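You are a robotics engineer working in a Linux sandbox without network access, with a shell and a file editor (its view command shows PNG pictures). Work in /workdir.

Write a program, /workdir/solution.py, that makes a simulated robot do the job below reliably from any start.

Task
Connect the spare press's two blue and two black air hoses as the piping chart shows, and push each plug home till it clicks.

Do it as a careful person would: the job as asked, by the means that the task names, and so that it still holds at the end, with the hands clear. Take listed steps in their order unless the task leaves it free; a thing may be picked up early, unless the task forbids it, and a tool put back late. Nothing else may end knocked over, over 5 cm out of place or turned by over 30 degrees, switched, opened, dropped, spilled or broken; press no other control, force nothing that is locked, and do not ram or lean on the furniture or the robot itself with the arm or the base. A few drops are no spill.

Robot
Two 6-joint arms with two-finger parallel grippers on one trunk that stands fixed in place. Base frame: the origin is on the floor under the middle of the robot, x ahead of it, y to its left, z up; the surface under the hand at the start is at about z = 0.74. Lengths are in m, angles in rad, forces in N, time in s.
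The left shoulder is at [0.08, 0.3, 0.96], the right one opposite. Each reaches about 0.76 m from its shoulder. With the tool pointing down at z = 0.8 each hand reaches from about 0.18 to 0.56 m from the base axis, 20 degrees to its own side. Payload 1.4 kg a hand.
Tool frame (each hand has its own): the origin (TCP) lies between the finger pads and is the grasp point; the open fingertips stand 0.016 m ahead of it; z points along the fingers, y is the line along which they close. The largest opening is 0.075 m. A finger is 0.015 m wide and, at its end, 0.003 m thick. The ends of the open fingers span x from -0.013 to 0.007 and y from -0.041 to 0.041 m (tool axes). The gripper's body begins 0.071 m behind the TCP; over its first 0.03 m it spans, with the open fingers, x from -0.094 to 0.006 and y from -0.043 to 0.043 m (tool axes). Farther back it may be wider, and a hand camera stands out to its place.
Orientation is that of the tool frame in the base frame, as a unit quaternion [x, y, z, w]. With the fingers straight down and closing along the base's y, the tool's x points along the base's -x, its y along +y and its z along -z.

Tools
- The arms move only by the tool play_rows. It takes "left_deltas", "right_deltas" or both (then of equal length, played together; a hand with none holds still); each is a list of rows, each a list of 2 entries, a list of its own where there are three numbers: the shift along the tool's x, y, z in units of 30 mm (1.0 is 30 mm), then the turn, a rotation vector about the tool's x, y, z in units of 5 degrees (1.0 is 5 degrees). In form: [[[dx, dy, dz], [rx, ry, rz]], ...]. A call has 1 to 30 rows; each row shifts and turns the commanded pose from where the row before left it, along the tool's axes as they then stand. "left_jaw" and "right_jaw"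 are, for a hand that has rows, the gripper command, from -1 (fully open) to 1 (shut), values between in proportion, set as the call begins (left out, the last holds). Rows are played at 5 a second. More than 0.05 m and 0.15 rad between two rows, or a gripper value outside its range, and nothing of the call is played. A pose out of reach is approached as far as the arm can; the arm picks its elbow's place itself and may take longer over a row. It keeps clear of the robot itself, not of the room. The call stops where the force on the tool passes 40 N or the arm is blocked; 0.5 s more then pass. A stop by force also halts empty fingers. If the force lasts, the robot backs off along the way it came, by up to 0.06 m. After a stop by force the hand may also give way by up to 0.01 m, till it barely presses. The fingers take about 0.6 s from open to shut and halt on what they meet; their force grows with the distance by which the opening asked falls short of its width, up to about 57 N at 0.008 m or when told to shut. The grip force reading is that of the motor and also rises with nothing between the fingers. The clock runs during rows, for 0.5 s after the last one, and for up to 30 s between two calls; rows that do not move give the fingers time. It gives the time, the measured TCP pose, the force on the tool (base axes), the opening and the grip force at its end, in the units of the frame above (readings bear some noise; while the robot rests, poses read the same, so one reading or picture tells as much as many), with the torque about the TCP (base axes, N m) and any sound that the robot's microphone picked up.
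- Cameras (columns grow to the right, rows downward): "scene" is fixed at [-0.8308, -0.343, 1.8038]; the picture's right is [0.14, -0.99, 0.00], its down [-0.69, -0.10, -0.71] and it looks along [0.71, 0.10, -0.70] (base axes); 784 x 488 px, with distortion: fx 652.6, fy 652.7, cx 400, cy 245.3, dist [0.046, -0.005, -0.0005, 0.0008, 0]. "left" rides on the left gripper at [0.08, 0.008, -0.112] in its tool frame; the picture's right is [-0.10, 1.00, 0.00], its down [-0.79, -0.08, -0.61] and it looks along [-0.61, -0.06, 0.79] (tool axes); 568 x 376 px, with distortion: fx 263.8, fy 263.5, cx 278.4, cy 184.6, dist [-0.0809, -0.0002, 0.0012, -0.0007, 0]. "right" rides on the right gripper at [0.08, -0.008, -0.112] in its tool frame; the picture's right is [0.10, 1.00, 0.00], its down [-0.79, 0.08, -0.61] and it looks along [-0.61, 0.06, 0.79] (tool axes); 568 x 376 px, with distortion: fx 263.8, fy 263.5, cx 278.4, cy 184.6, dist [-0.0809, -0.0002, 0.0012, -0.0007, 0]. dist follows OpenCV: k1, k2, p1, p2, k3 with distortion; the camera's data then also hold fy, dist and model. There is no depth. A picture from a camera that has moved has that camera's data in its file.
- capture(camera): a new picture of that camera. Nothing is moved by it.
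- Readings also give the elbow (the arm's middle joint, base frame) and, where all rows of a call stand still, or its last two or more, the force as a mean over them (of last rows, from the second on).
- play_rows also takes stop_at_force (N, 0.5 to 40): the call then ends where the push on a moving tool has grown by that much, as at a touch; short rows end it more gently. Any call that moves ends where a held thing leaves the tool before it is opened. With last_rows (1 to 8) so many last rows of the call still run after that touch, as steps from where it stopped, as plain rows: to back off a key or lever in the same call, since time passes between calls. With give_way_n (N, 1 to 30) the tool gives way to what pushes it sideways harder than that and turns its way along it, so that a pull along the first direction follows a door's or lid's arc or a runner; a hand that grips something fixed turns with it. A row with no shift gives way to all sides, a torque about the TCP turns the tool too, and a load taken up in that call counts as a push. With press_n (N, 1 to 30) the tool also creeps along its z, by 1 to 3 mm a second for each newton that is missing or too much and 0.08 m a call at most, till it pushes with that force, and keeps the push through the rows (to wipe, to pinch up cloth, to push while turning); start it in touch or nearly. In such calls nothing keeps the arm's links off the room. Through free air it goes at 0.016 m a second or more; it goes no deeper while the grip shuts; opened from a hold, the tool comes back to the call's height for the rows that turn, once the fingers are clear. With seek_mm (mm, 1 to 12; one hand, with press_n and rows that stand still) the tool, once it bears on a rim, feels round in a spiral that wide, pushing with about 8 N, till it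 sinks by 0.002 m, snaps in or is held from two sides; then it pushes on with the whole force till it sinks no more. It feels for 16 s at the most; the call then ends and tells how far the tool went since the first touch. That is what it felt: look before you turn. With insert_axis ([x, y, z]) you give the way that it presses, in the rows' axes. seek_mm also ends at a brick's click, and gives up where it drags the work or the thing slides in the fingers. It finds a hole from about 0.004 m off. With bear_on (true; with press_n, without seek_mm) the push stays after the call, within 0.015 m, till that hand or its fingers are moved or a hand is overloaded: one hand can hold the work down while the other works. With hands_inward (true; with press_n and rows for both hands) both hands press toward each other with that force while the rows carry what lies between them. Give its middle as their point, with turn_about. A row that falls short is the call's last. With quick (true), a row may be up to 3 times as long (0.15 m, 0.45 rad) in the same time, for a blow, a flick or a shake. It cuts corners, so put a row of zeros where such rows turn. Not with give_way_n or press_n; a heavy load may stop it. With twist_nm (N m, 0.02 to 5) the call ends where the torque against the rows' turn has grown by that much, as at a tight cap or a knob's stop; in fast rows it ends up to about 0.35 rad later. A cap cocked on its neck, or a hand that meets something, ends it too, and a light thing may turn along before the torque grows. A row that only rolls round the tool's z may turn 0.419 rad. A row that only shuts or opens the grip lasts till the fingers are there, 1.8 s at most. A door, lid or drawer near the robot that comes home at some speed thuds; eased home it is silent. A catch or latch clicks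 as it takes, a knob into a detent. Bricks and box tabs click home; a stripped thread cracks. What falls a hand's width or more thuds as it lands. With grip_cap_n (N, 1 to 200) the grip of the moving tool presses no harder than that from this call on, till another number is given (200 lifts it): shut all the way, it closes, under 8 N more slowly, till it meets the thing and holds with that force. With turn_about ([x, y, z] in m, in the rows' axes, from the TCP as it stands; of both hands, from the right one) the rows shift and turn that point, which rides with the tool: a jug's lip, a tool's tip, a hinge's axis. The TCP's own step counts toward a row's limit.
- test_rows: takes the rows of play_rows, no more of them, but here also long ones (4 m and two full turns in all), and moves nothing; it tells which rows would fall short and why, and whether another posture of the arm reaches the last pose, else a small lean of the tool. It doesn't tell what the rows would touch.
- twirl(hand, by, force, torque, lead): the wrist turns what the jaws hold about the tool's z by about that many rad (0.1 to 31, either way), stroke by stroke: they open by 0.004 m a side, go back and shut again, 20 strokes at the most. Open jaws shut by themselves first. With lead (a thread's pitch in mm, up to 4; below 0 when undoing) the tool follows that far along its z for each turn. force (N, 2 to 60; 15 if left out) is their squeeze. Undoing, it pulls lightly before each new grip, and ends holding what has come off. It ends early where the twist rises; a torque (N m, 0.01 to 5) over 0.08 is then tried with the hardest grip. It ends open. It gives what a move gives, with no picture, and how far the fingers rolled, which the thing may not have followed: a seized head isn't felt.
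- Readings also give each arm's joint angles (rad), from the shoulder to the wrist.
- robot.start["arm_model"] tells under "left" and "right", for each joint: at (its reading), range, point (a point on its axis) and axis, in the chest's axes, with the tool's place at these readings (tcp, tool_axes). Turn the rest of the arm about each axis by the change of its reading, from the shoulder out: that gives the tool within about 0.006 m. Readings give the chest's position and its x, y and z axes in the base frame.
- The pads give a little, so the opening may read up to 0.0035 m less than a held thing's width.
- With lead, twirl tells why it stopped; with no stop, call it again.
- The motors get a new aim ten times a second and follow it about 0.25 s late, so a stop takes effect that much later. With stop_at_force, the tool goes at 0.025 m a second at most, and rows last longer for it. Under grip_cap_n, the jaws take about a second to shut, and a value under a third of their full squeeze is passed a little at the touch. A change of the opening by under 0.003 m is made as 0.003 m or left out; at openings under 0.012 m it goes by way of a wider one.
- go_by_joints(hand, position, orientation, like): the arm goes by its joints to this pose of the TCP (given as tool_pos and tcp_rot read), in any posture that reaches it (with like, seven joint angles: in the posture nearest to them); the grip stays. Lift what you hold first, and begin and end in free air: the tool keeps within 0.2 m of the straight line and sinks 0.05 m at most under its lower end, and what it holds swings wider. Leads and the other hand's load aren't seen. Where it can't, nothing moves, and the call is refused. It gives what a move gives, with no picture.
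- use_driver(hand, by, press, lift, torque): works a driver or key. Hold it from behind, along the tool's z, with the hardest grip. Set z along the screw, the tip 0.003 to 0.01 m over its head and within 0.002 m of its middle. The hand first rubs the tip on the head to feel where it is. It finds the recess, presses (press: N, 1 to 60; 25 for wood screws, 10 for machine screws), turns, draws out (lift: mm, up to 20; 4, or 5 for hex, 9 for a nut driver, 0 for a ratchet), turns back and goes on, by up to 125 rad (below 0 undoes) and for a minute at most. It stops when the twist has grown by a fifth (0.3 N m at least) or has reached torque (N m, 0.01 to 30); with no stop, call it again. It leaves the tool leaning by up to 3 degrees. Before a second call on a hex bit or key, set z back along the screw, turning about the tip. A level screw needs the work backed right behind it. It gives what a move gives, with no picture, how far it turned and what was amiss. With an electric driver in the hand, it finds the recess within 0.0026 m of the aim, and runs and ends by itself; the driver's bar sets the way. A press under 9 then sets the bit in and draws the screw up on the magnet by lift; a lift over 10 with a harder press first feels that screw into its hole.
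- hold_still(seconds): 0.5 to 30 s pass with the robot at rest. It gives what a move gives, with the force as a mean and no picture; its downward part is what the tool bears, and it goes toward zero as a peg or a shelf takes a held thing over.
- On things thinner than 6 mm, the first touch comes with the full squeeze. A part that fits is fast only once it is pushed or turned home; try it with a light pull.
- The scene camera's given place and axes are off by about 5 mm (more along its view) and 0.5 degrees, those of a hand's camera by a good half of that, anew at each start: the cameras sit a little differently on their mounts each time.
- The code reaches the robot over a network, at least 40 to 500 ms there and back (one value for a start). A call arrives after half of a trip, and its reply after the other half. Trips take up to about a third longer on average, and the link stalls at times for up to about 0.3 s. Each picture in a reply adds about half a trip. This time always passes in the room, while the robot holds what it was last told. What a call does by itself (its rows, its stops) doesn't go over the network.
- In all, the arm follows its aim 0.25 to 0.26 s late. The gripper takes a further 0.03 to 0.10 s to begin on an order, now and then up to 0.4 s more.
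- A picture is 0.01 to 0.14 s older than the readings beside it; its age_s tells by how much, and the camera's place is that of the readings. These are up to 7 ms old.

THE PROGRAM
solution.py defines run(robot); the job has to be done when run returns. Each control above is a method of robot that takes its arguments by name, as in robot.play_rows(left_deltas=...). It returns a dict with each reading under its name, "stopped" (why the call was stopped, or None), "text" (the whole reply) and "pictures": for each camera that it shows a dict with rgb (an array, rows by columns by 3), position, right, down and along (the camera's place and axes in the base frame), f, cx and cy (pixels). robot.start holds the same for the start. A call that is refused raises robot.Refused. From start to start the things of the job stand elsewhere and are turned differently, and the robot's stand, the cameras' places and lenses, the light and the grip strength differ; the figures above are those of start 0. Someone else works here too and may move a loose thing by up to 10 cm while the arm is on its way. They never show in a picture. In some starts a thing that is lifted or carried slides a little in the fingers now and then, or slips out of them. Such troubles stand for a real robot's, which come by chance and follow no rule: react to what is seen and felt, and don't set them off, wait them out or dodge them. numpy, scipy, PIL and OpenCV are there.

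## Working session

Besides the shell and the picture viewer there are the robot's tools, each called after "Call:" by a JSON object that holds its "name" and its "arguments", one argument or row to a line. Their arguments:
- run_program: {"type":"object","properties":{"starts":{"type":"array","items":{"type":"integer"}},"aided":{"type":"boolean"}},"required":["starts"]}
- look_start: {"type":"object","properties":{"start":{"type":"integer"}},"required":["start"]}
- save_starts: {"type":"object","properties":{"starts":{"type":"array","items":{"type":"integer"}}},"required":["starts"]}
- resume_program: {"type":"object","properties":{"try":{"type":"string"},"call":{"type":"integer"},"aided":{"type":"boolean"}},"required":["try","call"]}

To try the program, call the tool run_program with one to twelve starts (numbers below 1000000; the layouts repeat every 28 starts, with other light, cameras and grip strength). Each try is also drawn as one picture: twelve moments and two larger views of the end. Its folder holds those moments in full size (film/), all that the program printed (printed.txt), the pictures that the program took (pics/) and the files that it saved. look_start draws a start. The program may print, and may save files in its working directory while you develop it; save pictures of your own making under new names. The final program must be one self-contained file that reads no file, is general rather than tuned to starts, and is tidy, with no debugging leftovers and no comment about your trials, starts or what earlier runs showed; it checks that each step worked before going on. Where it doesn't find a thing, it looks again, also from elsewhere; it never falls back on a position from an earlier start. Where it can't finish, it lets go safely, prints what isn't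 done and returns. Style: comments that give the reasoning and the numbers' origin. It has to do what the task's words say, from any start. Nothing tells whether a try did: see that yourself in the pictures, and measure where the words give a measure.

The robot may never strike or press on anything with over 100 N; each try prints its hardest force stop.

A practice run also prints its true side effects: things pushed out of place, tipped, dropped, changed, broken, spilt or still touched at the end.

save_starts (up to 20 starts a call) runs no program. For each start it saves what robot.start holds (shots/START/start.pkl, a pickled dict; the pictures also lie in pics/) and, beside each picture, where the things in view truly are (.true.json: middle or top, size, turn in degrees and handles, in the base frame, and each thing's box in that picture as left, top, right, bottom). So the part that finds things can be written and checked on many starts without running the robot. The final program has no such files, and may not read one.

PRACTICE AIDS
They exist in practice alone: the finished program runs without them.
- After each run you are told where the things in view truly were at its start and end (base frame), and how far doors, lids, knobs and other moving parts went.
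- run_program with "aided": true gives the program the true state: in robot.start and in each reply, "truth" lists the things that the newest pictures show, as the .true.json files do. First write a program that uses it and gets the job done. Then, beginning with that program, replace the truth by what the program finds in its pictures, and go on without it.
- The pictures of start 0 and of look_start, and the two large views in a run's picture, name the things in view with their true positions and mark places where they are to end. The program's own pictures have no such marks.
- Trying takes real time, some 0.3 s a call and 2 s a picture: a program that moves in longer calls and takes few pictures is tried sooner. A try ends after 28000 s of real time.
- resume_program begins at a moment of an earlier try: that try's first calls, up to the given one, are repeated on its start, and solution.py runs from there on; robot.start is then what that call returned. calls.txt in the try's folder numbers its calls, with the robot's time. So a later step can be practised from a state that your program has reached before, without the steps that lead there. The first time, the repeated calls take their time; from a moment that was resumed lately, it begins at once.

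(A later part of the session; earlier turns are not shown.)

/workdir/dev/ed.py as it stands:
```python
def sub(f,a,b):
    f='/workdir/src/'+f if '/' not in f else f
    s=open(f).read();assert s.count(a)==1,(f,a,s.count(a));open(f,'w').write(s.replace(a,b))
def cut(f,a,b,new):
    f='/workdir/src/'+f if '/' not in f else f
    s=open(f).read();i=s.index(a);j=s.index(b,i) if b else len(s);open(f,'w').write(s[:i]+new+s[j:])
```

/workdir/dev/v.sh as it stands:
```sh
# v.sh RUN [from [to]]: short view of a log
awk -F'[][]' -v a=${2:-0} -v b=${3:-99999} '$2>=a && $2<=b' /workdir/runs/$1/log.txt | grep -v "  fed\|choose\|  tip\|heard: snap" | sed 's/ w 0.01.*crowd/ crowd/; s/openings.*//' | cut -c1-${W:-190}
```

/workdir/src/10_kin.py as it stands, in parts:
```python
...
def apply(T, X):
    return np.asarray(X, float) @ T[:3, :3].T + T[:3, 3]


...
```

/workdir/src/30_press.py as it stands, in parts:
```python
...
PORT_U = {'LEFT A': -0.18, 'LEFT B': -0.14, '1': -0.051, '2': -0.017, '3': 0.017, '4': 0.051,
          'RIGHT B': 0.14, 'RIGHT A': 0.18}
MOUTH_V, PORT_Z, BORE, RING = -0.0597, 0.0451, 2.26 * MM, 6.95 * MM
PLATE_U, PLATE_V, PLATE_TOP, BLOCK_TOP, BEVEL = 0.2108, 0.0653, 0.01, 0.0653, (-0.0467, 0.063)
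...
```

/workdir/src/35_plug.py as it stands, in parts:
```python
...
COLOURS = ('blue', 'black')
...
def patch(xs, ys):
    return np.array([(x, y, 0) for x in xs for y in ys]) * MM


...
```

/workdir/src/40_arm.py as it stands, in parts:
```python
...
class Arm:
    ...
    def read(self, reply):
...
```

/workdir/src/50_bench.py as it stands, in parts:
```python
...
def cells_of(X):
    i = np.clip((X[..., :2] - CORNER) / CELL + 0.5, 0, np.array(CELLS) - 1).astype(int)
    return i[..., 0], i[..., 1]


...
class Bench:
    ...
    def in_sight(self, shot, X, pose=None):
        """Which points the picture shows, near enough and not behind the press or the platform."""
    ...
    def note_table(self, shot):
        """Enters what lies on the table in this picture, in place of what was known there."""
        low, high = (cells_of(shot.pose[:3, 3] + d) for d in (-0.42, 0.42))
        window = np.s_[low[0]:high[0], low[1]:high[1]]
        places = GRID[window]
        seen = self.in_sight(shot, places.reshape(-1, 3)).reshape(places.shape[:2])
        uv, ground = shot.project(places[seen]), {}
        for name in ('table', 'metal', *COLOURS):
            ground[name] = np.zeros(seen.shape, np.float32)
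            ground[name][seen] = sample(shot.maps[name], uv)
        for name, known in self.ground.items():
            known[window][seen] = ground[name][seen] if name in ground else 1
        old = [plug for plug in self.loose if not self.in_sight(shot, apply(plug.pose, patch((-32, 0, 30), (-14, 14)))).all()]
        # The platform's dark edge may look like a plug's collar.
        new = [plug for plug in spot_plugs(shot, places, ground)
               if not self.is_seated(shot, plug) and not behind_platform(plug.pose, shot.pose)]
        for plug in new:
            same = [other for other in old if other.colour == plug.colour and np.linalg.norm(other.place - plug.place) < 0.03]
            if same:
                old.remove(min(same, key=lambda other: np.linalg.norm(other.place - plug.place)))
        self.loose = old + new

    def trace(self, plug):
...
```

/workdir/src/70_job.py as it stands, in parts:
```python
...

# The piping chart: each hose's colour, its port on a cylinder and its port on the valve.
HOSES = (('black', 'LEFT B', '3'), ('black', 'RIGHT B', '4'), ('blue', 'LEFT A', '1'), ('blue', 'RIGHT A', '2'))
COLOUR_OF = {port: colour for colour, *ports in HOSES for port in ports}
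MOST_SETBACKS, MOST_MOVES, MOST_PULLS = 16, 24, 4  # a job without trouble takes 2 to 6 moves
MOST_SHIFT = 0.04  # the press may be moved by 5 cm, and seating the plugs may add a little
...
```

```bash
cd /workdir; cat > /tmp/e.py <<'E'
exec(open('/workdir/dev/ed.py').read())
sub('50_bench.py',"""        old = [plug for plug in self.loose if not self.in_sight(shot, apply(plug.pose, patch((-32, 0, 30), (-14, 14)))).all()]
""","""        old = [plug for plug in self.loose if not self.in_sight(shot, apply(plug.pose, patch((-32, 0, 30), (-14, 14)))).all()
               and self.ground['table'][cells_of(apply(plug.pose, patch(range(-15, 11, 5), (-5, 0, 5))))].mean() < 0.85]
""")
sub('50_bench.py',"""        self.loose = old + new
""","""        known, self.loose = old + sorted(new, key=lambda plug: plug.score), []
        for colour in COLOURS:  # where there seem to be too many, the newest and clearest are believed
            count = sum(COLOUR_OF[port] == colour for port in PORT_U if port not in self.plugged)
            self.loose += [plug for plug in reversed(known) if plug.colour == colour][:count]
""")
cut('70_job.py',"# The piping chart: each","MOST_SETBACKS,","")
sub('30_press.py',"MOUTH_V, PORT_Z,","""# The piping chart: each hose's colour, its port on a cylinder and its port on the valve.
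HOSES = (('black', 'LEFT B', '3'), ('black', 'RIGHT B', '4'), ('blue', 'LEFT A', '1'), ('blue', 'RIGHT A', '2'))
COLOUR_OF = {port: colour for colour, *ports in HOSES for port in ports}
MOUTH_V, PORT_Z,""")
E
python3 /tmp/e.py; sh dev/build.sh; W=150 sh dev/v.sh 047_start14 255 830 | grep -a "held\|take\|SETB\|pushes\|SLID\|seat" | sed 's/ roll 0//; s/pitch //; s/\[.run.*//' | head -32; awk -F'[][]' '($2>=275 && $2<=282) || ($2>=404 && $2<=422) || ($2>=633 && $2<=662)' runs/047_start14/log.txt | grep -a " tip\|fed" | cut -c1-90
```

```text
[275]  held [-4.9  0.3  8.7] tilt 0.0 true (-2, 0.79) crowd 0.86
[275] seat RIGHT B
[282] SETBACK the plug sits badly in the fingers ['work', 'step', 'bring', 'seat', 'line_up'] 
[316] take black (323,-170,9) right flip 0 12 crowd 0.00
[334]  held [-5.2  0.2 11.6] tilt -2.1 true (-2, 0.785) crowd 0.00
[334] seat RIGHT B
[363]   pushes 4:2.4/0 11:6.6/0 15:10.0/-0
[375] take black (303,-156,-54) right flip 0 12 crowd 0.00
[404]  held [-6.6  0.2 12. ] tilt -0.2 true (0, 0.785) crowd 0.00
[404] seat 4
[419]   pushes 4:4.3/0 11:9.0/0
[422] SETBACK the plug does not go into port 4 
[456] take black (347,-192,-73) right flip 0 12 crowd 0.18
[497]  held [-5.3  0.2 11.8] tilt -1.2 true (-1, 0.782) crowd 0.00
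[497] seat 4
[500]   SLID [-0.  -1.7  0.1  1.2  0.  -0.8]
[514]   pushes 4:6.4/-0 11:11.1/0 15:16.1/-0
[530] take black (-400,32,-13) right flip 0 24 crowd 0.50
[568]  held [-8.2 -0.  15.1] tilt 4.2 true (5, 0.78) crowd 0.00
[568] seat LEFT B
[601]   pushes 4:3.9/-1 11:8.5/-1 15:7.7/-2 16:8.0/-1 18:11.7/-1
[616] take black (-268,-136,48) right flip 0 12 crowd 0.59
[633]  held [-6.1  0.2 11.8] tilt -2.2 true (0, 0.788) crowd 0.00
[633] seat 3
[636]   SLID [  0.  -16.1  -0.7   3.6   0.2   0.3]
[658]   pushes 4:7.6/1 11:9.1/1
[662] SETBACK the plug sits badly in the fingers ['work', 'step', 'bring', 'seat', 'line_up'] 
[693] take black (-260,-98,31) right flip 0 12 crowd 0.01
[711]  held [-7.7 -0.1 12.1] tilt -1.3 true (0, 0.786) crowd 0.00
[711] seat 3
[738]   pushes 4:4.4/-1 11:9.0/0 15:9.6/-1 16:9.8/-1 18:9.8/-1 19:9.8/-2 21:7.2/-2B 22:6.8/9B
[741] SETBACK the plug does not go into port 3 
[278]   tip [ -2.5 -20.8  44.4] [-1. -1.]   true [ -2.2 -25.3  49.9] dir [-5.  3.] press [
[280]   tip [ -1.4 -15.9  25.1] [ 0. -1.]   true [  0.4 -19.1  29.6] dir [-3.  2.] press [
[282]   tip [  1.4 -12.5   0.3] [0. 0.]   true [  1.8 -15.8   4.2] dir [-3.  1.] press [ 3
[407]   tip [ 2.8 -5.7 53.7] [-0.  2.]   true [ 3.9 -6.6 52.9] dir [ 1. -3.] press [ 303. 
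[408]   tip [ 1.5 -7.8 24.7] [-0.  0.]   true [ 3.9 -6.6 52.9] dir [ 1. -3.] press [ 303. 
[409]   tip [ 1.5 -9.   0.5] [-0. -0.]   true [ 3.9 -6.6 52.9] dir [ 1. -3.] press [ 303. 
[412]   tip [ 0.6 -3.8  0.4] [-0.  0.]   true [ 3.9 -6.6 52.9] dir [ 1. -3.] press [ 303. 
[417]   fed [1.3 2.7 0.3]
[418]   tip [3.5 4.3 0.2] [ 0. -0.]   true [ 3.9 -6.6 52.9] dir [ 1. -3.] press [ 303. -46
[419]   tip [4.  9.  0.5] [-0.  1.]   true [ 3.9 -6.6 52.9] dir [ 1. -3.] press [ 303. -46
[419]   tip [4.  9.  0.5] [-0.  1.]   true [ 3.9 -6.6 52.9] dir [ 1. -3.] press [ 303. -46
[636]   tip [-1.1 -2.8 59.6] [ 1. 16.]   true [ 0.2 -7.7 54.9] dir [5. 3.] press [ 303. -4
[638]   tip [-0.2 -8.1 21.5] [1. 0.]   true [ -5.8 -14.1  17.4] dir [-15. -13.] press [ 30
[640]   tip [ -1.3 -10.1  -1.7] [ 0. -0.]   true [ -6.9 -14.8  -4.9] dir [-16. -14.] press
[644]   tip [-1.4 -5.2 -0.6] [-0. -0.]   true [ -7.  -11.2  -3.6] dir [-16. -13.] press [ 
[648]   tip [-0.6 -3.6  0.3] [0. 0.]   true [-5.9 -9.2 -2.6] dir [-16. -13.] press [ 303. 
[654]   fed [-0.6  5.4  0.6]
[656]   tip [-0.6  5.   0.6] [ 0. -0.]   true [-6.4 -1.3 -2.9] dir [-16. -14.] press [ 303
[658]   tip [-0.5  5.1  0.9] [ 0. -0.]   true [-6.4 -1.3 -1.9] dir [-16. -14.] press [ 303
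[662]   tip [-1.1 -8.9  5.8] [ 0. -1.]   true [-6.7 -9.9 -2.9] dir [-16. -14.] press [ 303
```

```bash
cd /workdir && wc -l src/*.py && cat dev/build.sh && cat dev/hook.py && ls runs | tail -12
```

```text
   163 src/10_kin.py
   172 src/20_cam.py
   139 src/30_press.py
   182 src/35_plug.py
   173 src/40_arm.py
   322 src/50_bench.py
   176 src/60_plan.py
   337 src/65_hands.py
   358 src/70_job.py
  2022 total
cd /workdir; cat src/*.py dev/hook.py $1 > solution.py; python3 -m pyflakes solution.py 2>/dev/null | grep -v redefinition | head; python3 -c "compile(open('solution.py').read(),'s','exec')"


# ================= development only
import pickle as _pk, traceback as _tb, time as _time, sys as _sys
np.set_printoptions(precision=4,suppress=True,linewidth=200)
LOG=[];NOW={'n':0,'truth':None};_OUT=open('log.txt','w')
def say(*a): print('[%d]'%NOW['n'],*[np.round(x,4) if isinstance(x,(float,np.floating)) else x for x in a],file=_OUT,flush=True)
class Tap:
    def __init__(s,r): s._r=r;s.start=r.start;s.Refused=r.Refused
    def __getattr__(s,k):
        f=getattr(s._r,k)
        def g(**a):
            r=f(**a);NOW['n']+=1
            if k=='capture': NOW['truth']=r.get('truth');NOW['pic']=r['pictures'][a['camera']]
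            else:
                x=[l for l in r['text'].split('\n') if not l.startswith(('left_','right_','chest','time','stops so')) and 'allow a turn' not in l and 'was blocked' not in l]
                if x: say('   >',[l[:150] for l in x])
            return r
        return g
_look=Arm.look
def _logged(arm):
    sh=_look(arm);b=NOW['bench']
    LOG.append(dict(n=NOW['n'],hand=arm.hand,pic={k:v for k,v in NOW['pic'].items() if k!='rgb'},png=cv2.imencode('.png',NOW['pic']['rgb'])[1],pose=sh.pose,view=None,opening=sh.opening,mount=arm.mount,q=arm.q,error=arm.error,place=b.place,truth=NOW['truth'],tool=arm.pose,plugged=set(b.plugged),held=arm.held))
    return sh
Arm.look=_logged
def _wrap(cls,name,before=None,after=None):
    f=getattr(cls,name)
    def g(s,*a,**k):
        if before: before(s,*a,**k)
        r=f(s,*a,**k)
        if after: after(s,r,*a,**k)
        return r
    setattr(cls,name,g)
def _b(s,r,*a,**k): NOW['bench']=s
_wrap(Bench,'__init__',after=_b)
def _b(s,r,*a,**k): LOG[-1].update(pose=r.pose,view=r.view,place=s.place)
_wrap(Bench,'look',after=_b)
def _dir(t):
    y=(t['yaw']-90)*DEG;s=np.sin(t['tilt']*DEG);d=np.array([np.cos(y)*s,np.sin(y)*s,-np.cos(t['tilt']*DEG)]);return d*np.sign(d@NOW['bench'].press[:3,1])
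def uvh(T): b=NOW['bench'];u,v,z=apply(inverse(b.press),T[:3,3])*1e3;return '(%d,%d,%d)'%(u,v,wrap(heading_of(T[:3,0])-b.place[2]-np.pi/2)/DEG)
def loose(): return ' '.join(p.colour[2]+uvh(p.pose)+'%.1f'%p.crowding for p in NOW['bench'].loose)
def true_plug(c):
    T=[t for t in NOW['truth'] or [] if 'plug' in t['name']]
    return min(T,key=lambda t:np.linalg.norm(t['centre']-c)) if T else None
def true_press():
    T=[t for t in NOW['truth'] or [] if t['name']=='spare press']
    return frame(spin(2,T[0]['yaw']*DEG),[*T[0]['centre'][:2],.74]) if T else None
def _b(s,r,port,*a,**k):
    t=true_plug((s.arm.pose@s.arm.held)[:3,3]);P=true_press();x=''
    if t and P is not None: x=' true %s dir %s press %s'%(((apply(inverse(P),t['centre']+.02*_dir(t))-mouth(port))*1e3).round(1),(_dir(t)@P[:3,:3]/DEG)[::2].round(),(P[:2,3]*1e3).round())
    say('  tip',(r[0]*1e3).round(1),((inverse(r[1])@s.arm.pose@s.arm.held)[:3,0]/DEG)[::2].round(),'' if LOG[-1]['view'] is not None else 'NOVIEW',x)
_wrap(Handling,'depth',after=_b)
def _a(s): g=s.grip;say('take',g.plug.colour,uvh(g.plug.pose),g.hand,'flip',g.flip,'pitch %d roll %d'%(round(g.pitch/DEG),round(g.roll/DEG)),'crowd %.2f'%g.plug.crowding)
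_a0=_a
def _b(s,r):
    a=s.arm;t=true_plug((a.pose@a.held)[:3,3])
    say(' held',(a.held[:3,3]*1e3).round(1),'tilt %.1f'%(np.arcsin((a.pose@a.held)[2,0])/DEG),'true',t and (t['tilt']-90,t['centre'][2]),'w',a.opening,'bias',(s.bias[:3,3]*1e3).round(1),'faces',np.array(s.grip.plug.faces)*1e3,'crowd %.2f'%s.grip.plug.crowding)
_wrap(Handling,'take',_a,_b)
_wrap(Handling,'pinch',lambda s:(_a0(s),say('  PINCH',s.grip.plug.back)),lambda s,r:say('  w',s.arm.opening))
_wrap(Handling,'lay',lambda s,spot,*a,**k:say('lay',uvh(spot),a))
_wrap(Handling,'seat',lambda s,port:say('seat',port))
_wrap(Handling,'touch_down',after=lambda s,r,goal:(not r or abs(s.arm.pose[2,3]-goal[2,3])>.003) and say('  touch',r,((s.arm.pose[:3,3]-goal[:3,3])*1e3).round(1)))
def _a(s,*a): s._h=s.arm.held
def _b(s,r,*a):
    if s._h is not s.arm.held: say('  SLID',(untwist(inverse(s._h)@s.arm.held)/np.repeat([DEG,MM],3)).round(1))
_wrap(Handling,'check_hold',_a,_b)
def _b(s,r,line,point,force,*a,**k): NOW['F']=np.linalg.norm(force[:2]);NOW.setdefault('pushes',[]).append('%.0f:%.1f%s'%(NOW['F'],1e3*unit(force*[1,1,0])@(apply(s.pose,point)-apply(line,point)),('/%.0f'%(1e3*(apply(s.pose,point)-apply(line,point))[2]))+('B' if r else '')))
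_wrap(Arm,'push',after=_b)
_wrap(Arm,'relax',lambda s:NOW.get('pushes') and say('  pushes',*NOW.pop('pushes')))
_wrap(Job,'scan',after=lambda s,r,*a,**k:say('scan',loose()))
MOVES=[]
_play=Arm.play
def _p(s,aims,*a,**k):
    q=s.q;fr=_sys._getframe(1);r=_play(s,aims,*a,**k)
    if len(aims): MOVES.append(dict(n=NOW['n'],hand=s.hand,q0=q,aims=np.array(aims),q1=s.q,r=r,by=fr.f_code.co_name,free=fr.f_locals.get('free'),held=s.held is not None,lag=s.lag.copy(),goals=fr.f_locals.get('goals')))
    return r
Arm.play=_p
def save(): _pk.dump(MOVES,open('moves.pkl','wb'));_pk.dump(LOG,open('log.pkl','wb'))
VERB=False
def _b(s,r,poses,*a,**k):
    if VERB: say('    follow',((s.pose[:3,3]-poses[-1][:3,3])*1e3).round(1),'dq',((s.q-s.joints(poses)[-1])*1e3).round(),'turn',((s.joints(poses)[-1]-s._q)*1e3).round(),'lag',(s.lag*1e3).round().ravel().astype(int))
def _a(s,*a,**k): s._q=s.q
_wrap(Arm,'follow',_a,_b)
def _b(s,r,port,d):
    b=s.bench;P=true_press();say('shoved',port,d,'F',NOW.get('F'),'moved',(untwist(inverse(b.chart)@b.press)/np.repeat([DEG,MM],3))[2:5].round(1),'err',None if P is None else ((b.press-P)[:2,3]*1e3).round(1),'room',[round(1e3*max(seat_room(b,h,p,SEAT_PITCHES[1]) for h in SIDE)) for p in PORT_U])
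_wrap(Job,'shove',after=_b)
_wrap(Job,'room_wanted',after=lambda s,r:say('room wanted',r))
_si=Setback.__init__
def _b(s,why): _si(s,why);say('SETBACK',why,[f.name for f in _tb.extract_stack()[-7:-1] if f.name!='g'],'openings',[a.opening for a in NOW['bench'].arms.values()])
Setback.__init__=_b
def _b(s,r,plugs,port,*a): say('choose',port,a,'of',len(plugs),'bend',s.bench.trace(r[0].plug)[1])
_wrap(Job,'choose',after=_b)
def _b(s,r,line,way): a=s.arm;t=apply(a.held,(TIP,0,0));say('  fed',((apply(a.pose,t)-apply(line,t))@s.bench.press[:3,:3]*1e3).round(1))
_wrap(Handling,'feed',after=_b)
def run(robot):
    robot=Tap(robot);j=Job(robot);t0=_time.process_time()
    try: j.work();j.finish()
    except Exception: _tb.print_exc(file=_sys.stdout,limit=-3)
    b=j.bench;print('cpu %d'%(_time.process_time()-t0),'moves',sum(j.moves.values()),'shift',(untwist(inverse(b.chart)@b.press)/np.repeat([DEG,MM],3))[2:5].round());save()
print=lambda *a,_p=print,**k: None if str(a[0]).startswith('Setback:') else _p(*a,**k)
042_start24
043_start24
044_start4
045_start20
046_start18
046_start20
047_start11
047_start14
047_start18
047_start20
047_start24
047_start4
```

```bash
cd /workdir && cat src/65_hands.py
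```

```text
# ---------------------------------------------------------------- handling a plug

HIGH_Z, LOW_Z = 1.03, 0.84  # at the first a hose hangs clear of the table, at the second it trails on it
ROCKING = np.array([0, 1, 2, 3, 2, 1, 0, -1, -2, -3, -2, -1, 0]) / 3  # up and down once, in 2.6 s
LOOKS_FARTHER = 2.3 * MM  # than it is: light and blur make a held plug look thin


class Handling:
    """One hand's dealings with one plug."""

    def __init__(self, bench, grip):
        self.bench, self.grip, self.colour = bench, grip, grip.plug.colour
        self.arm = bench.use(grip.hand)
        self.bias = np.eye(4)  # what a fit in the hand is off by, where it has only the plug's size to go by
        self.mark = None  # how wide the held plug's cone shows
        self.seen = np.eye(4)  # the press as the last picture had it, relative to the running estimate

    def sight(self, known, within):
        """Looks for the plug again. Returns it with its frame fitted finely, and whether it showed."""
        shot = self.bench.look(self.arm)
        close = [plug for plug in self.bench.loose if plug.colour == self.colour and plug.pose[:3, 0] @ known.pose[:3, 0] > 0.7
                 and np.linalg.norm(plug.place - known.place) < within and plug.shot is shot]
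        if not close and behind_platform(known.pose, shot.pose):
            return known, True
        plug = min(close, key=lambda plug: np.linalg.norm(plug.place - known.place), default=known)
        pose, found = fit_plug(shot, self.colour, shot.pose, plug.pose, LYING, (4, 3, 2, 1.5) if close else (9, 6, 4, 3, 2, 1.5))
        if found > 0.4:
            plug.pose = pose
        return plug, bool(close) or found > 0.4

    def touch_down(self, goal):
        """Lowers the hand in small steps till it no longer follows. Returns whether it has met something."""
        arm, stalls = self.arm, 0
        for height in np.arange(4, -22, -3.5) * MM:
            before = arm.pose[2, 3]
            arm.follow([shifted(goal, height * UP)], 0.012, free=False)
            stalled = before - arm.pose[2, 3] < 1.2 * MM and arm.pose[2, 3] > goal[2, 3] + height + 2.5 * MM
            stalls = stalls + 1 if stalled else 0
            if stalls == 2:  # friction alone may hold it up for one step
                arm.follow([shifted(goal, (height + 4 * MM) * UP)], 0.012, free=False)
                return True
        return False

    def take(self):
        bench, arm, grip = self.bench, self.arm, self.grip
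        plug = grip.plug
        bench.travel(arm, shifted(grip.frame(plug.pose), HOVER * UP), 0.03)
        plug, showed = self.sight(plug, 0.035)
        if not showed:
            raise Setback('the plug is not where it was')
        grip.plug = plug
        opening, aside = plug.faces[0] - plug.faces[1], np.mean(plug.faces)
        goal = grip.frame(plug.pose, aside)
        if bench.clearance(arm.hand, goal[None], opening)[0] < MM:
            raise Setback('there is no room for the hand')
        arm.follow([shifted(goal, 0.045 * UP), shifted(goal, 0.024 * UP)], 0.015, opening)
        plug, _ = self.sight(plug, 0.015)
        for attempt in range(4):
            if attempt:
                arm.follow([shifted(arm.pose, 0.016 * UP)], 0.012)
            goal = grip.frame(plug.pose, aside)
            arm.settle(shifted(goal, 0.016 * UP), 1.2 * MM)
            arm.follow([shifted(goal, 0.008 * UP)], 0.012, free=False)
            if not self.touch_down(goal):
                raise Setback('the fingers find no table')
            if bench.room(arm.pose[:3, 3] - 0.01 * UP) > 0.012:
                bench.touched_table(arm, grip.plug.crowding < 0.25)
            plug, _ = self.sight(plug, 0.015)
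            miss = untwist(inverse(arm.pose) @ grip.frame(plug.pose, aside))
            if abs(miss[3]) < 2.5 * MM and abs(miss[4]) < 4 * MM and abs(miss[2]) < 10 * DEG:
                break
        bench.forget_hose(plug)
        # The plug lies on what the fingertips rest on, which may be other hoses.
        ray = unit(plug.place - (arm.pose @ arm.mount)[:3, 3])
        guess = inverse(arm.pose) @ shifted(plug.pose, ray / ray[2] * (lowest_tip(arm.pose, arm.opening) - TABLE))
        arm.grip(SHUT)
        # The pads centre the plug and turn it along themselves.
        along = unit(guess[:3, 0] * [1, 0, 1])
        across = np.array([0, np.sign(guess[1, 1]), 0])
        arm.held = frame(np.c_[along, across, np.cross(along, across)], guess[:3, 3] * [1, 0, 1])
        if not self.holds:
            raise Setback('the fingers hold no plug, or more than one')
        arm.follow([shifted(arm.pose, z * UP) for z in (0.015, 0.04)], 0.012)
        if behind_platform(arm.pose @ arm.held, arm.pose @ arm.mount):
            arm.follow([shifted(arm.pose, 0.04 * UP)], 0.012)
        shot = arm.look()  # out of the hand's deep shadow
        arm.held, found = fit_plug(shot, self.colour, arm.mount, arm.held, PINCHED)
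        if found < 0.35:
            raise Setback('the plug does not show in the fingers')
        # Among other hoses it may have lain higher or lower than the fingertips told. Its size in the picture
        # tells its distance only roughly, but shows a gross error.
        by_size = fit_plug(shot, self.colour, arm.mount, arm.held, SLID)[0]
        farther = self.ray @ (by_size - arm.held)[:3, 3] - LOOKS_FARTHER
        if abs(farther) > (3.5 if grip.plug.crowding > 0.6 else 7) * MM:
            arm.held = shifted(arm.held, farther * self.ray)
        self.note_hold(shot)

    def pinch(self):
        """Takes the hose itself, where its plug is out of the fingers' reach."""
        bench, arm, grip = self.bench, self.arm, self.grip
        pose, offsets = grip.plug.pose, np.arange(-16, 17)
        bench.travel(arm, shifted(grip.frame(pose), HOVER * UP), 0.026)
        for height in (0.03, 0.012):
            shot = arm.look()
            across = apply(pose, patch(range(-20, 1, 4), offsets) - 3 * MM * UP)
            shown = sample(shot.maps[self.colour], shot.project(across)).reshape(-1, len(offsets)).mean(0)
            shown = ndimage.uniform_filter1d(shown, 5)
            if shown.max() < 0.25:
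                raise Setback('the hose is not where it was')
            pose = pose @ frame(np.eye(3), (0, offsets[np.argmax(shown - 0.02 * np.abs(offsets))] * MM, 0))
            arm.settle(shifted(grip.frame(pose), height * UP), 2 * MM)
        self.touch_down(grip.frame(pose))
        arm.grip(SHUT)
        arm.held = usual_hold(grip.flip, grip.pitch)
        if not self.holds:
            raise Setback('the fingers hold no hose, or more than one')

    @property
    def holds(self):
        """Whether the fingers stand as far apart as one plug or one hose is thick, less what the pads give."""
        return 0.002 < self.arm.opening < 0.0085 if self.grip.plug.back else 0.0095 < self.arm.opening < 0.016

    @property
    def ray(self):
        """From the camera toward the held plug, in tool axes."""
        return unit((self.arm.held - self.arm.mount)[:3, 3])

    @property
    def tip(self):
        return apply(self.arm.held, (TIP, 0, 0))

    @property
    def covers_nose(self):
        """Whether the fingers would meet the fitting, which reaches 3.7 mm above the axis where they lie."""
        edge = apply(inverse(self.arm.held), FINGER[:4, [2, 1, 0]] * [1, 0, 1])
        return np.interp(3.7 * MM, edge[:, 2], edge[:, 0]) > TIP - HOME - 0.5 * MM

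    def note_hold(self, shot):
        """Notes how the plug looks where it is known to be, so that sliding can be told and measured."""
        arm = self.arm
        self.bias = inverse(fit_plug(shot, self.colour, arm.mount, arm.held, SLID)[0]) @ arm.held
        self.mark = cone_shift(shot, self.colour, inverse(arm.held) @ arm.mount)

    def check_hold(self, shot):
        """Allows for it if the plug has slid in the fingers."""
        arm = self.arm
        if not self.holds:
            raise Setback('the plug has slipped out')
        if behind_platform(arm.pose @ arm.held, arm.pose @ arm.mount):
            return
        if abs(cone_shift(shot, self.colour, inverse(arm.held) @ arm.mount) - self.mark) > 0.7:
            held, found = fit_plug(shot, self.colour, arm.mount, arm.held, SLID, (10, 6, 4, 3, 2, 1.5))
            if found > 0.5:
                arm.held = held @ self.bias
                self.mark = cone_shift(shot, self.colour, inverse(arm.held) @ arm.mount)

    def release(self):
        arm = self.arm
        arm.relax()
        arm.grip(max(arm.opening, 0.012) + 0.011)
        arm.held = None
        arm.follow([shifted(arm.pose, z * UP) for z in (0.01, 0.025, 0.05)], 0.015, free=False)

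    def lay(self, spot, high=True):
        """Lays the hose down with the plug at that frame, drawing it in so that the rest trails behind."""
        bench, arm = self.bench, self.arm
        goal = self.grip.frame(spot)
        runs = shifted(goal, np.array([-back * spot[:3, 0] + z * UP for back, z in ((0.1, 0.17), (0.09, 0.09), (0.06, 0.04), (0.02, 0.02))]))
        for _ in range(5):  # a shorter run, where the hand has no room for all of it
            tight = bench.clearance(arm.hand, runs, 0.014) < 0.012
            runs[:, :2, 3] += 0.4 * tight.any() * (goal[:2, 3] - runs[:, :2, 3])
        bench.travel(arm, runs[0], None, HIGH_Z if high else LOW_Z, 0.03 if high else 0.11, 0.03)
        if not self.holds:
            raise Setback('the plug has slipped out')
        arm.follow([*runs[1:], shifted(goal, 0.01 * UP)], 0.015)
        self.touch_down(goal)
        self.release()

    def draw_out(self, start):
        """Takes the plug to that frame, pulls it straight on with as much force as it takes, and lets go."""
        arm, way, force = self.arm, start[:3, 0], 4
        line = shifted(self.grip.frame(start), 0.025 * UP)
        arm.follow([between(arm.pose, line, share) for share in (0.3, 0.6, 1)], 0.015, free=False)
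        last = 0
        for _ in range(40):
            stopped = arm.push(line, self.tip, force * way)
            now = way @ (apply(arm.pose, self.tip) - apply(line, self.tip))
            if now > PULL or force > 23 or stopped or not self.holds:
                break
            force, last = max(force + 2 - 0.2 * (now - last) / MM, 4), now
        arm.relax()
        self.touch_down(shifted(line, now * way - 0.025 * UP))
        self.release()

    def depth(self, port, free=True, search=False):
        """The held plug's tip relative to the port's mouth, and the press's frame.

        That is the one of a new picture, or, where the platform hides the port, of the last that showed it.
        """
        bench, arm = self.bench, self.arm
        hidden = behind_platform(bench.press @ port_frame(port, 0), arm.pose @ arm.mount)
        if search or not hidden:
            shot = bench.look(arm, search)
            if free:  # at the port, its ring spoils the plug's outline
                self.check_hold(shot)
            if shot.view is None and not search:
                raise Setback('the press is not where it was')
            self.seen = np.eye(4) if shot.view is None else inverse(bench.press) @ arm.pose @ arm.mount @ inverse(shot.view)
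        press = bench.press @ self.seen
        return apply(inverse(press) @ arm.pose, self.tip) - mouth(port), press

    def line_at(self, port, press):
        """The tool's frame with the tip in the port's mouth, and the way in."""
        return press @ port_frame(port, 0) @ inverse(self.arm.held), press[:3, 1]

    def line_up(self, port, offset):
        """Brings the tip before the port by sight. Returns the tool's frame for the first touch, and the way in."""
        arm = self.arm
        for depth, within in ((-0.005, 1.5 * MM), (-0.004, 0.7 * MM), (-0.003, 0.7 * MM), (-0.003, 1 * MM)):
            tip, press = self.depth(port, depth == -0.005)
            line, way = self.line_at(port, shifted(press, press[:3, :3] @ offset))
            if np.hypot(*(tip - offset)[::2]) < within and tip[1] > -0.0065 and depth > -0.005:
                break
            if self.covers_nose or self.bench.clearance(arm.hand, line[None], 0.014, port)[0] < -5 * MM:
                raise Setback('the plug sits badly in the fingers')
            arm.settle(shifted(line, depth * way), 0.5 * MM, self.tip, 3)
        return line, way

    def feed(self, line, way):
        """Moves along the line till the plug meets something. Returns how far its tip then is beside the line.

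        A push through free air would swing the tip upward.
        """
        arm = self.arm
        for depth in np.arange(-1, 14, 2) * MM:
            goal = shifted(line, depth * way)
            arm.follow([goal], 0.012, free=False)
            miss = apply(goal, self.tip) - apply(arm.pose, self.tip)
            if way @ miss > 2.8 * MM or np.linalg.norm(np.cross(way, miss)) > 3 * MM:
                break
        return np.linalg.norm(np.cross(way, miss))

    def press_home(self, port, snaps):
        """Pushes ever harder till the plug snaps in, but not so hard that the press slides away.

        A straight plug takes 16 to 20 N, and one cocked by 4 degrees more than the press stands at its ends.
        Its tilt is not known that well, so it is rocked up and down through the straight.
        """
        arm, force, slides = self.arm, 15.0, 0
        tip, press = self.depth(port, False)
        while force < 26 and slides < 3 and np.hypot(*tip[::2]) < 4 * MM:
            (line, way), start = self.line_at(port, press), apply(arm.pose, self.tip)
            # The soft wrist would ride up under a level push, and leaning on the press helps to hold it.
            arm.push(line, self.tip, force * (way - (0.1 + 0.1 * slides) * UP), ROCKING * (4.5 + slides) * DEG)
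            slid = way @ (apply(arm.pose, self.tip) - start) - (arm.snaps > snaps) * HOME / 2
            if slid > 5 * MM:
                self.bench.press_slid(port, slid)
            if arm.snaps > snaps:
                return
            before, (tip, press) = apply(press, mouth(port)), self.depth(port, False)
            moved = way @ (apply(press, mouth(port)) - before) > 4 * MM
            force, slides = force + 1.5 * (not moved), slides + moved

    def approach(self, port):
        """Brings the plug down in front of the port, looking on the way."""
        bench, arm = self.bench, self.arm
        for _ in range(3):
            for gap in np.arange(12, 4, -1) * MM:
                goal = bench.press @ port_frame(port, -gap) @ inverse(arm.held)
                if bench.clearance(arm.hand, goal[None], 0.014, port)[0] > 0.008:
                    break
            bench.travel(arm, shifted(goal, 0.05 * UP), None, LOW_Z, 0.11, 0.025)
            tip, press = self.depth(port, search=True)
            if arm.shot.view is not None and np.linalg.norm(tip - [0, -gap, 0.05]) < 0.025:
                break
        else:
            raise Setback('the port is not where it was')
        for height in (0.025, 0.0):
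            above = press @ port_frame(port, -gap) @ inverse(arm.held)
            arm.follow([shifted(above, (height + 0.012) * UP), shifted(above, height * UP)], 0.012)
            if height:
                _, press = self.depth(port)

    def seat(self, port):
        bench, arm = self.bench, self.arm
        self.approach(port)
        snaps = arm.snaps
        for offset in np.array([(0, 0, 0), (0, 0, 0), (0, 0, -2.5), (0, 0, 2.5), (2, 0, 0), (-2, 0, 0)]) * MM:
            line, way = self.line_up(port, offset)
            tips, entered = [], False
            try:
                if self.feed(line, way) < 3 * MM:
                    entered = True
                    for force, nods in ((4, (0,)), (11, ROCKING * 2.5 * DEG)):
                        arm.push(line, self.tip, force * way, nods)
                        tips.append(self.depth(port, False)[0])
                    # In the bore it gains 1.6 to 4 mm between these pushes, on the rim 0.6 mm at most.
                    entered = tips[1][1] - tips[0][1] > 1.3 * MM
                if entered:
                    self.press_home(port, snaps)
            except Setback as why:
                print(why)
            if arm.snaps > snaps:
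                bench.plugged.add(port)
                self.release()
                return
            arm.relax()
            for _ in range(1 + entered):
                arm.follow([shifted(arm.pose, -0.007 * way)], 0.012, free=False)
            if entered:
                break  # the plug has turned in the fingers, so it is gripped anew
            if tips:  # it stood on the port's rim, which tells how far from the camera the tip really is
                ray = unit(self.tip - arm.mount[:3, 3])
                arm.held = shifted(arm.held, ray * np.clip(-tips[0][1] / (way @ arm.pose[:3, :3] @ ray), -0.01, 0.01))
                if not behind_platform(arm.pose @ arm.held, arm.pose @ arm.mount):
                    self.note_hold(arm.look())
        raise Setback(f'the plug does not go into port {port}')

    def give_up(self, anchor):
        """After a setback: lays down a plug that is still held, where it can be taken again, and lifts the hand."""
        bench, arm, grip = self.bench, self.arm, self.grip
        arm.relax()
        if arm.held is not None and self.holds and arm.pose[2, 3] > TABLE + 0.03:
            spots = Spots(bench, 0, anchor)
            cost = spots.cost + spots.reach(grip.hand, grip.flip, grip.pitch, 15 * DEG)
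            cost = cost + 6 * np.linalg.norm(spots.frames[:, :3, 3] - grip.plug.place, axis=1)
            cost = cost + np.abs(wrap(heading_of(spots.frames[:, :3, 0]) - heading_of(grip.plug.pose[:3, 0])))
            for spot in spots.frames[np.argsort(cost)[[0, 10, 40]]]:
                try:
                    return self.lay(spot, False)
                except Setback:
                    if not self.holds:
                        break
        if arm.held is not None or arm.pose[2, 3] < TRAVEL_Z:
            self.release()
```

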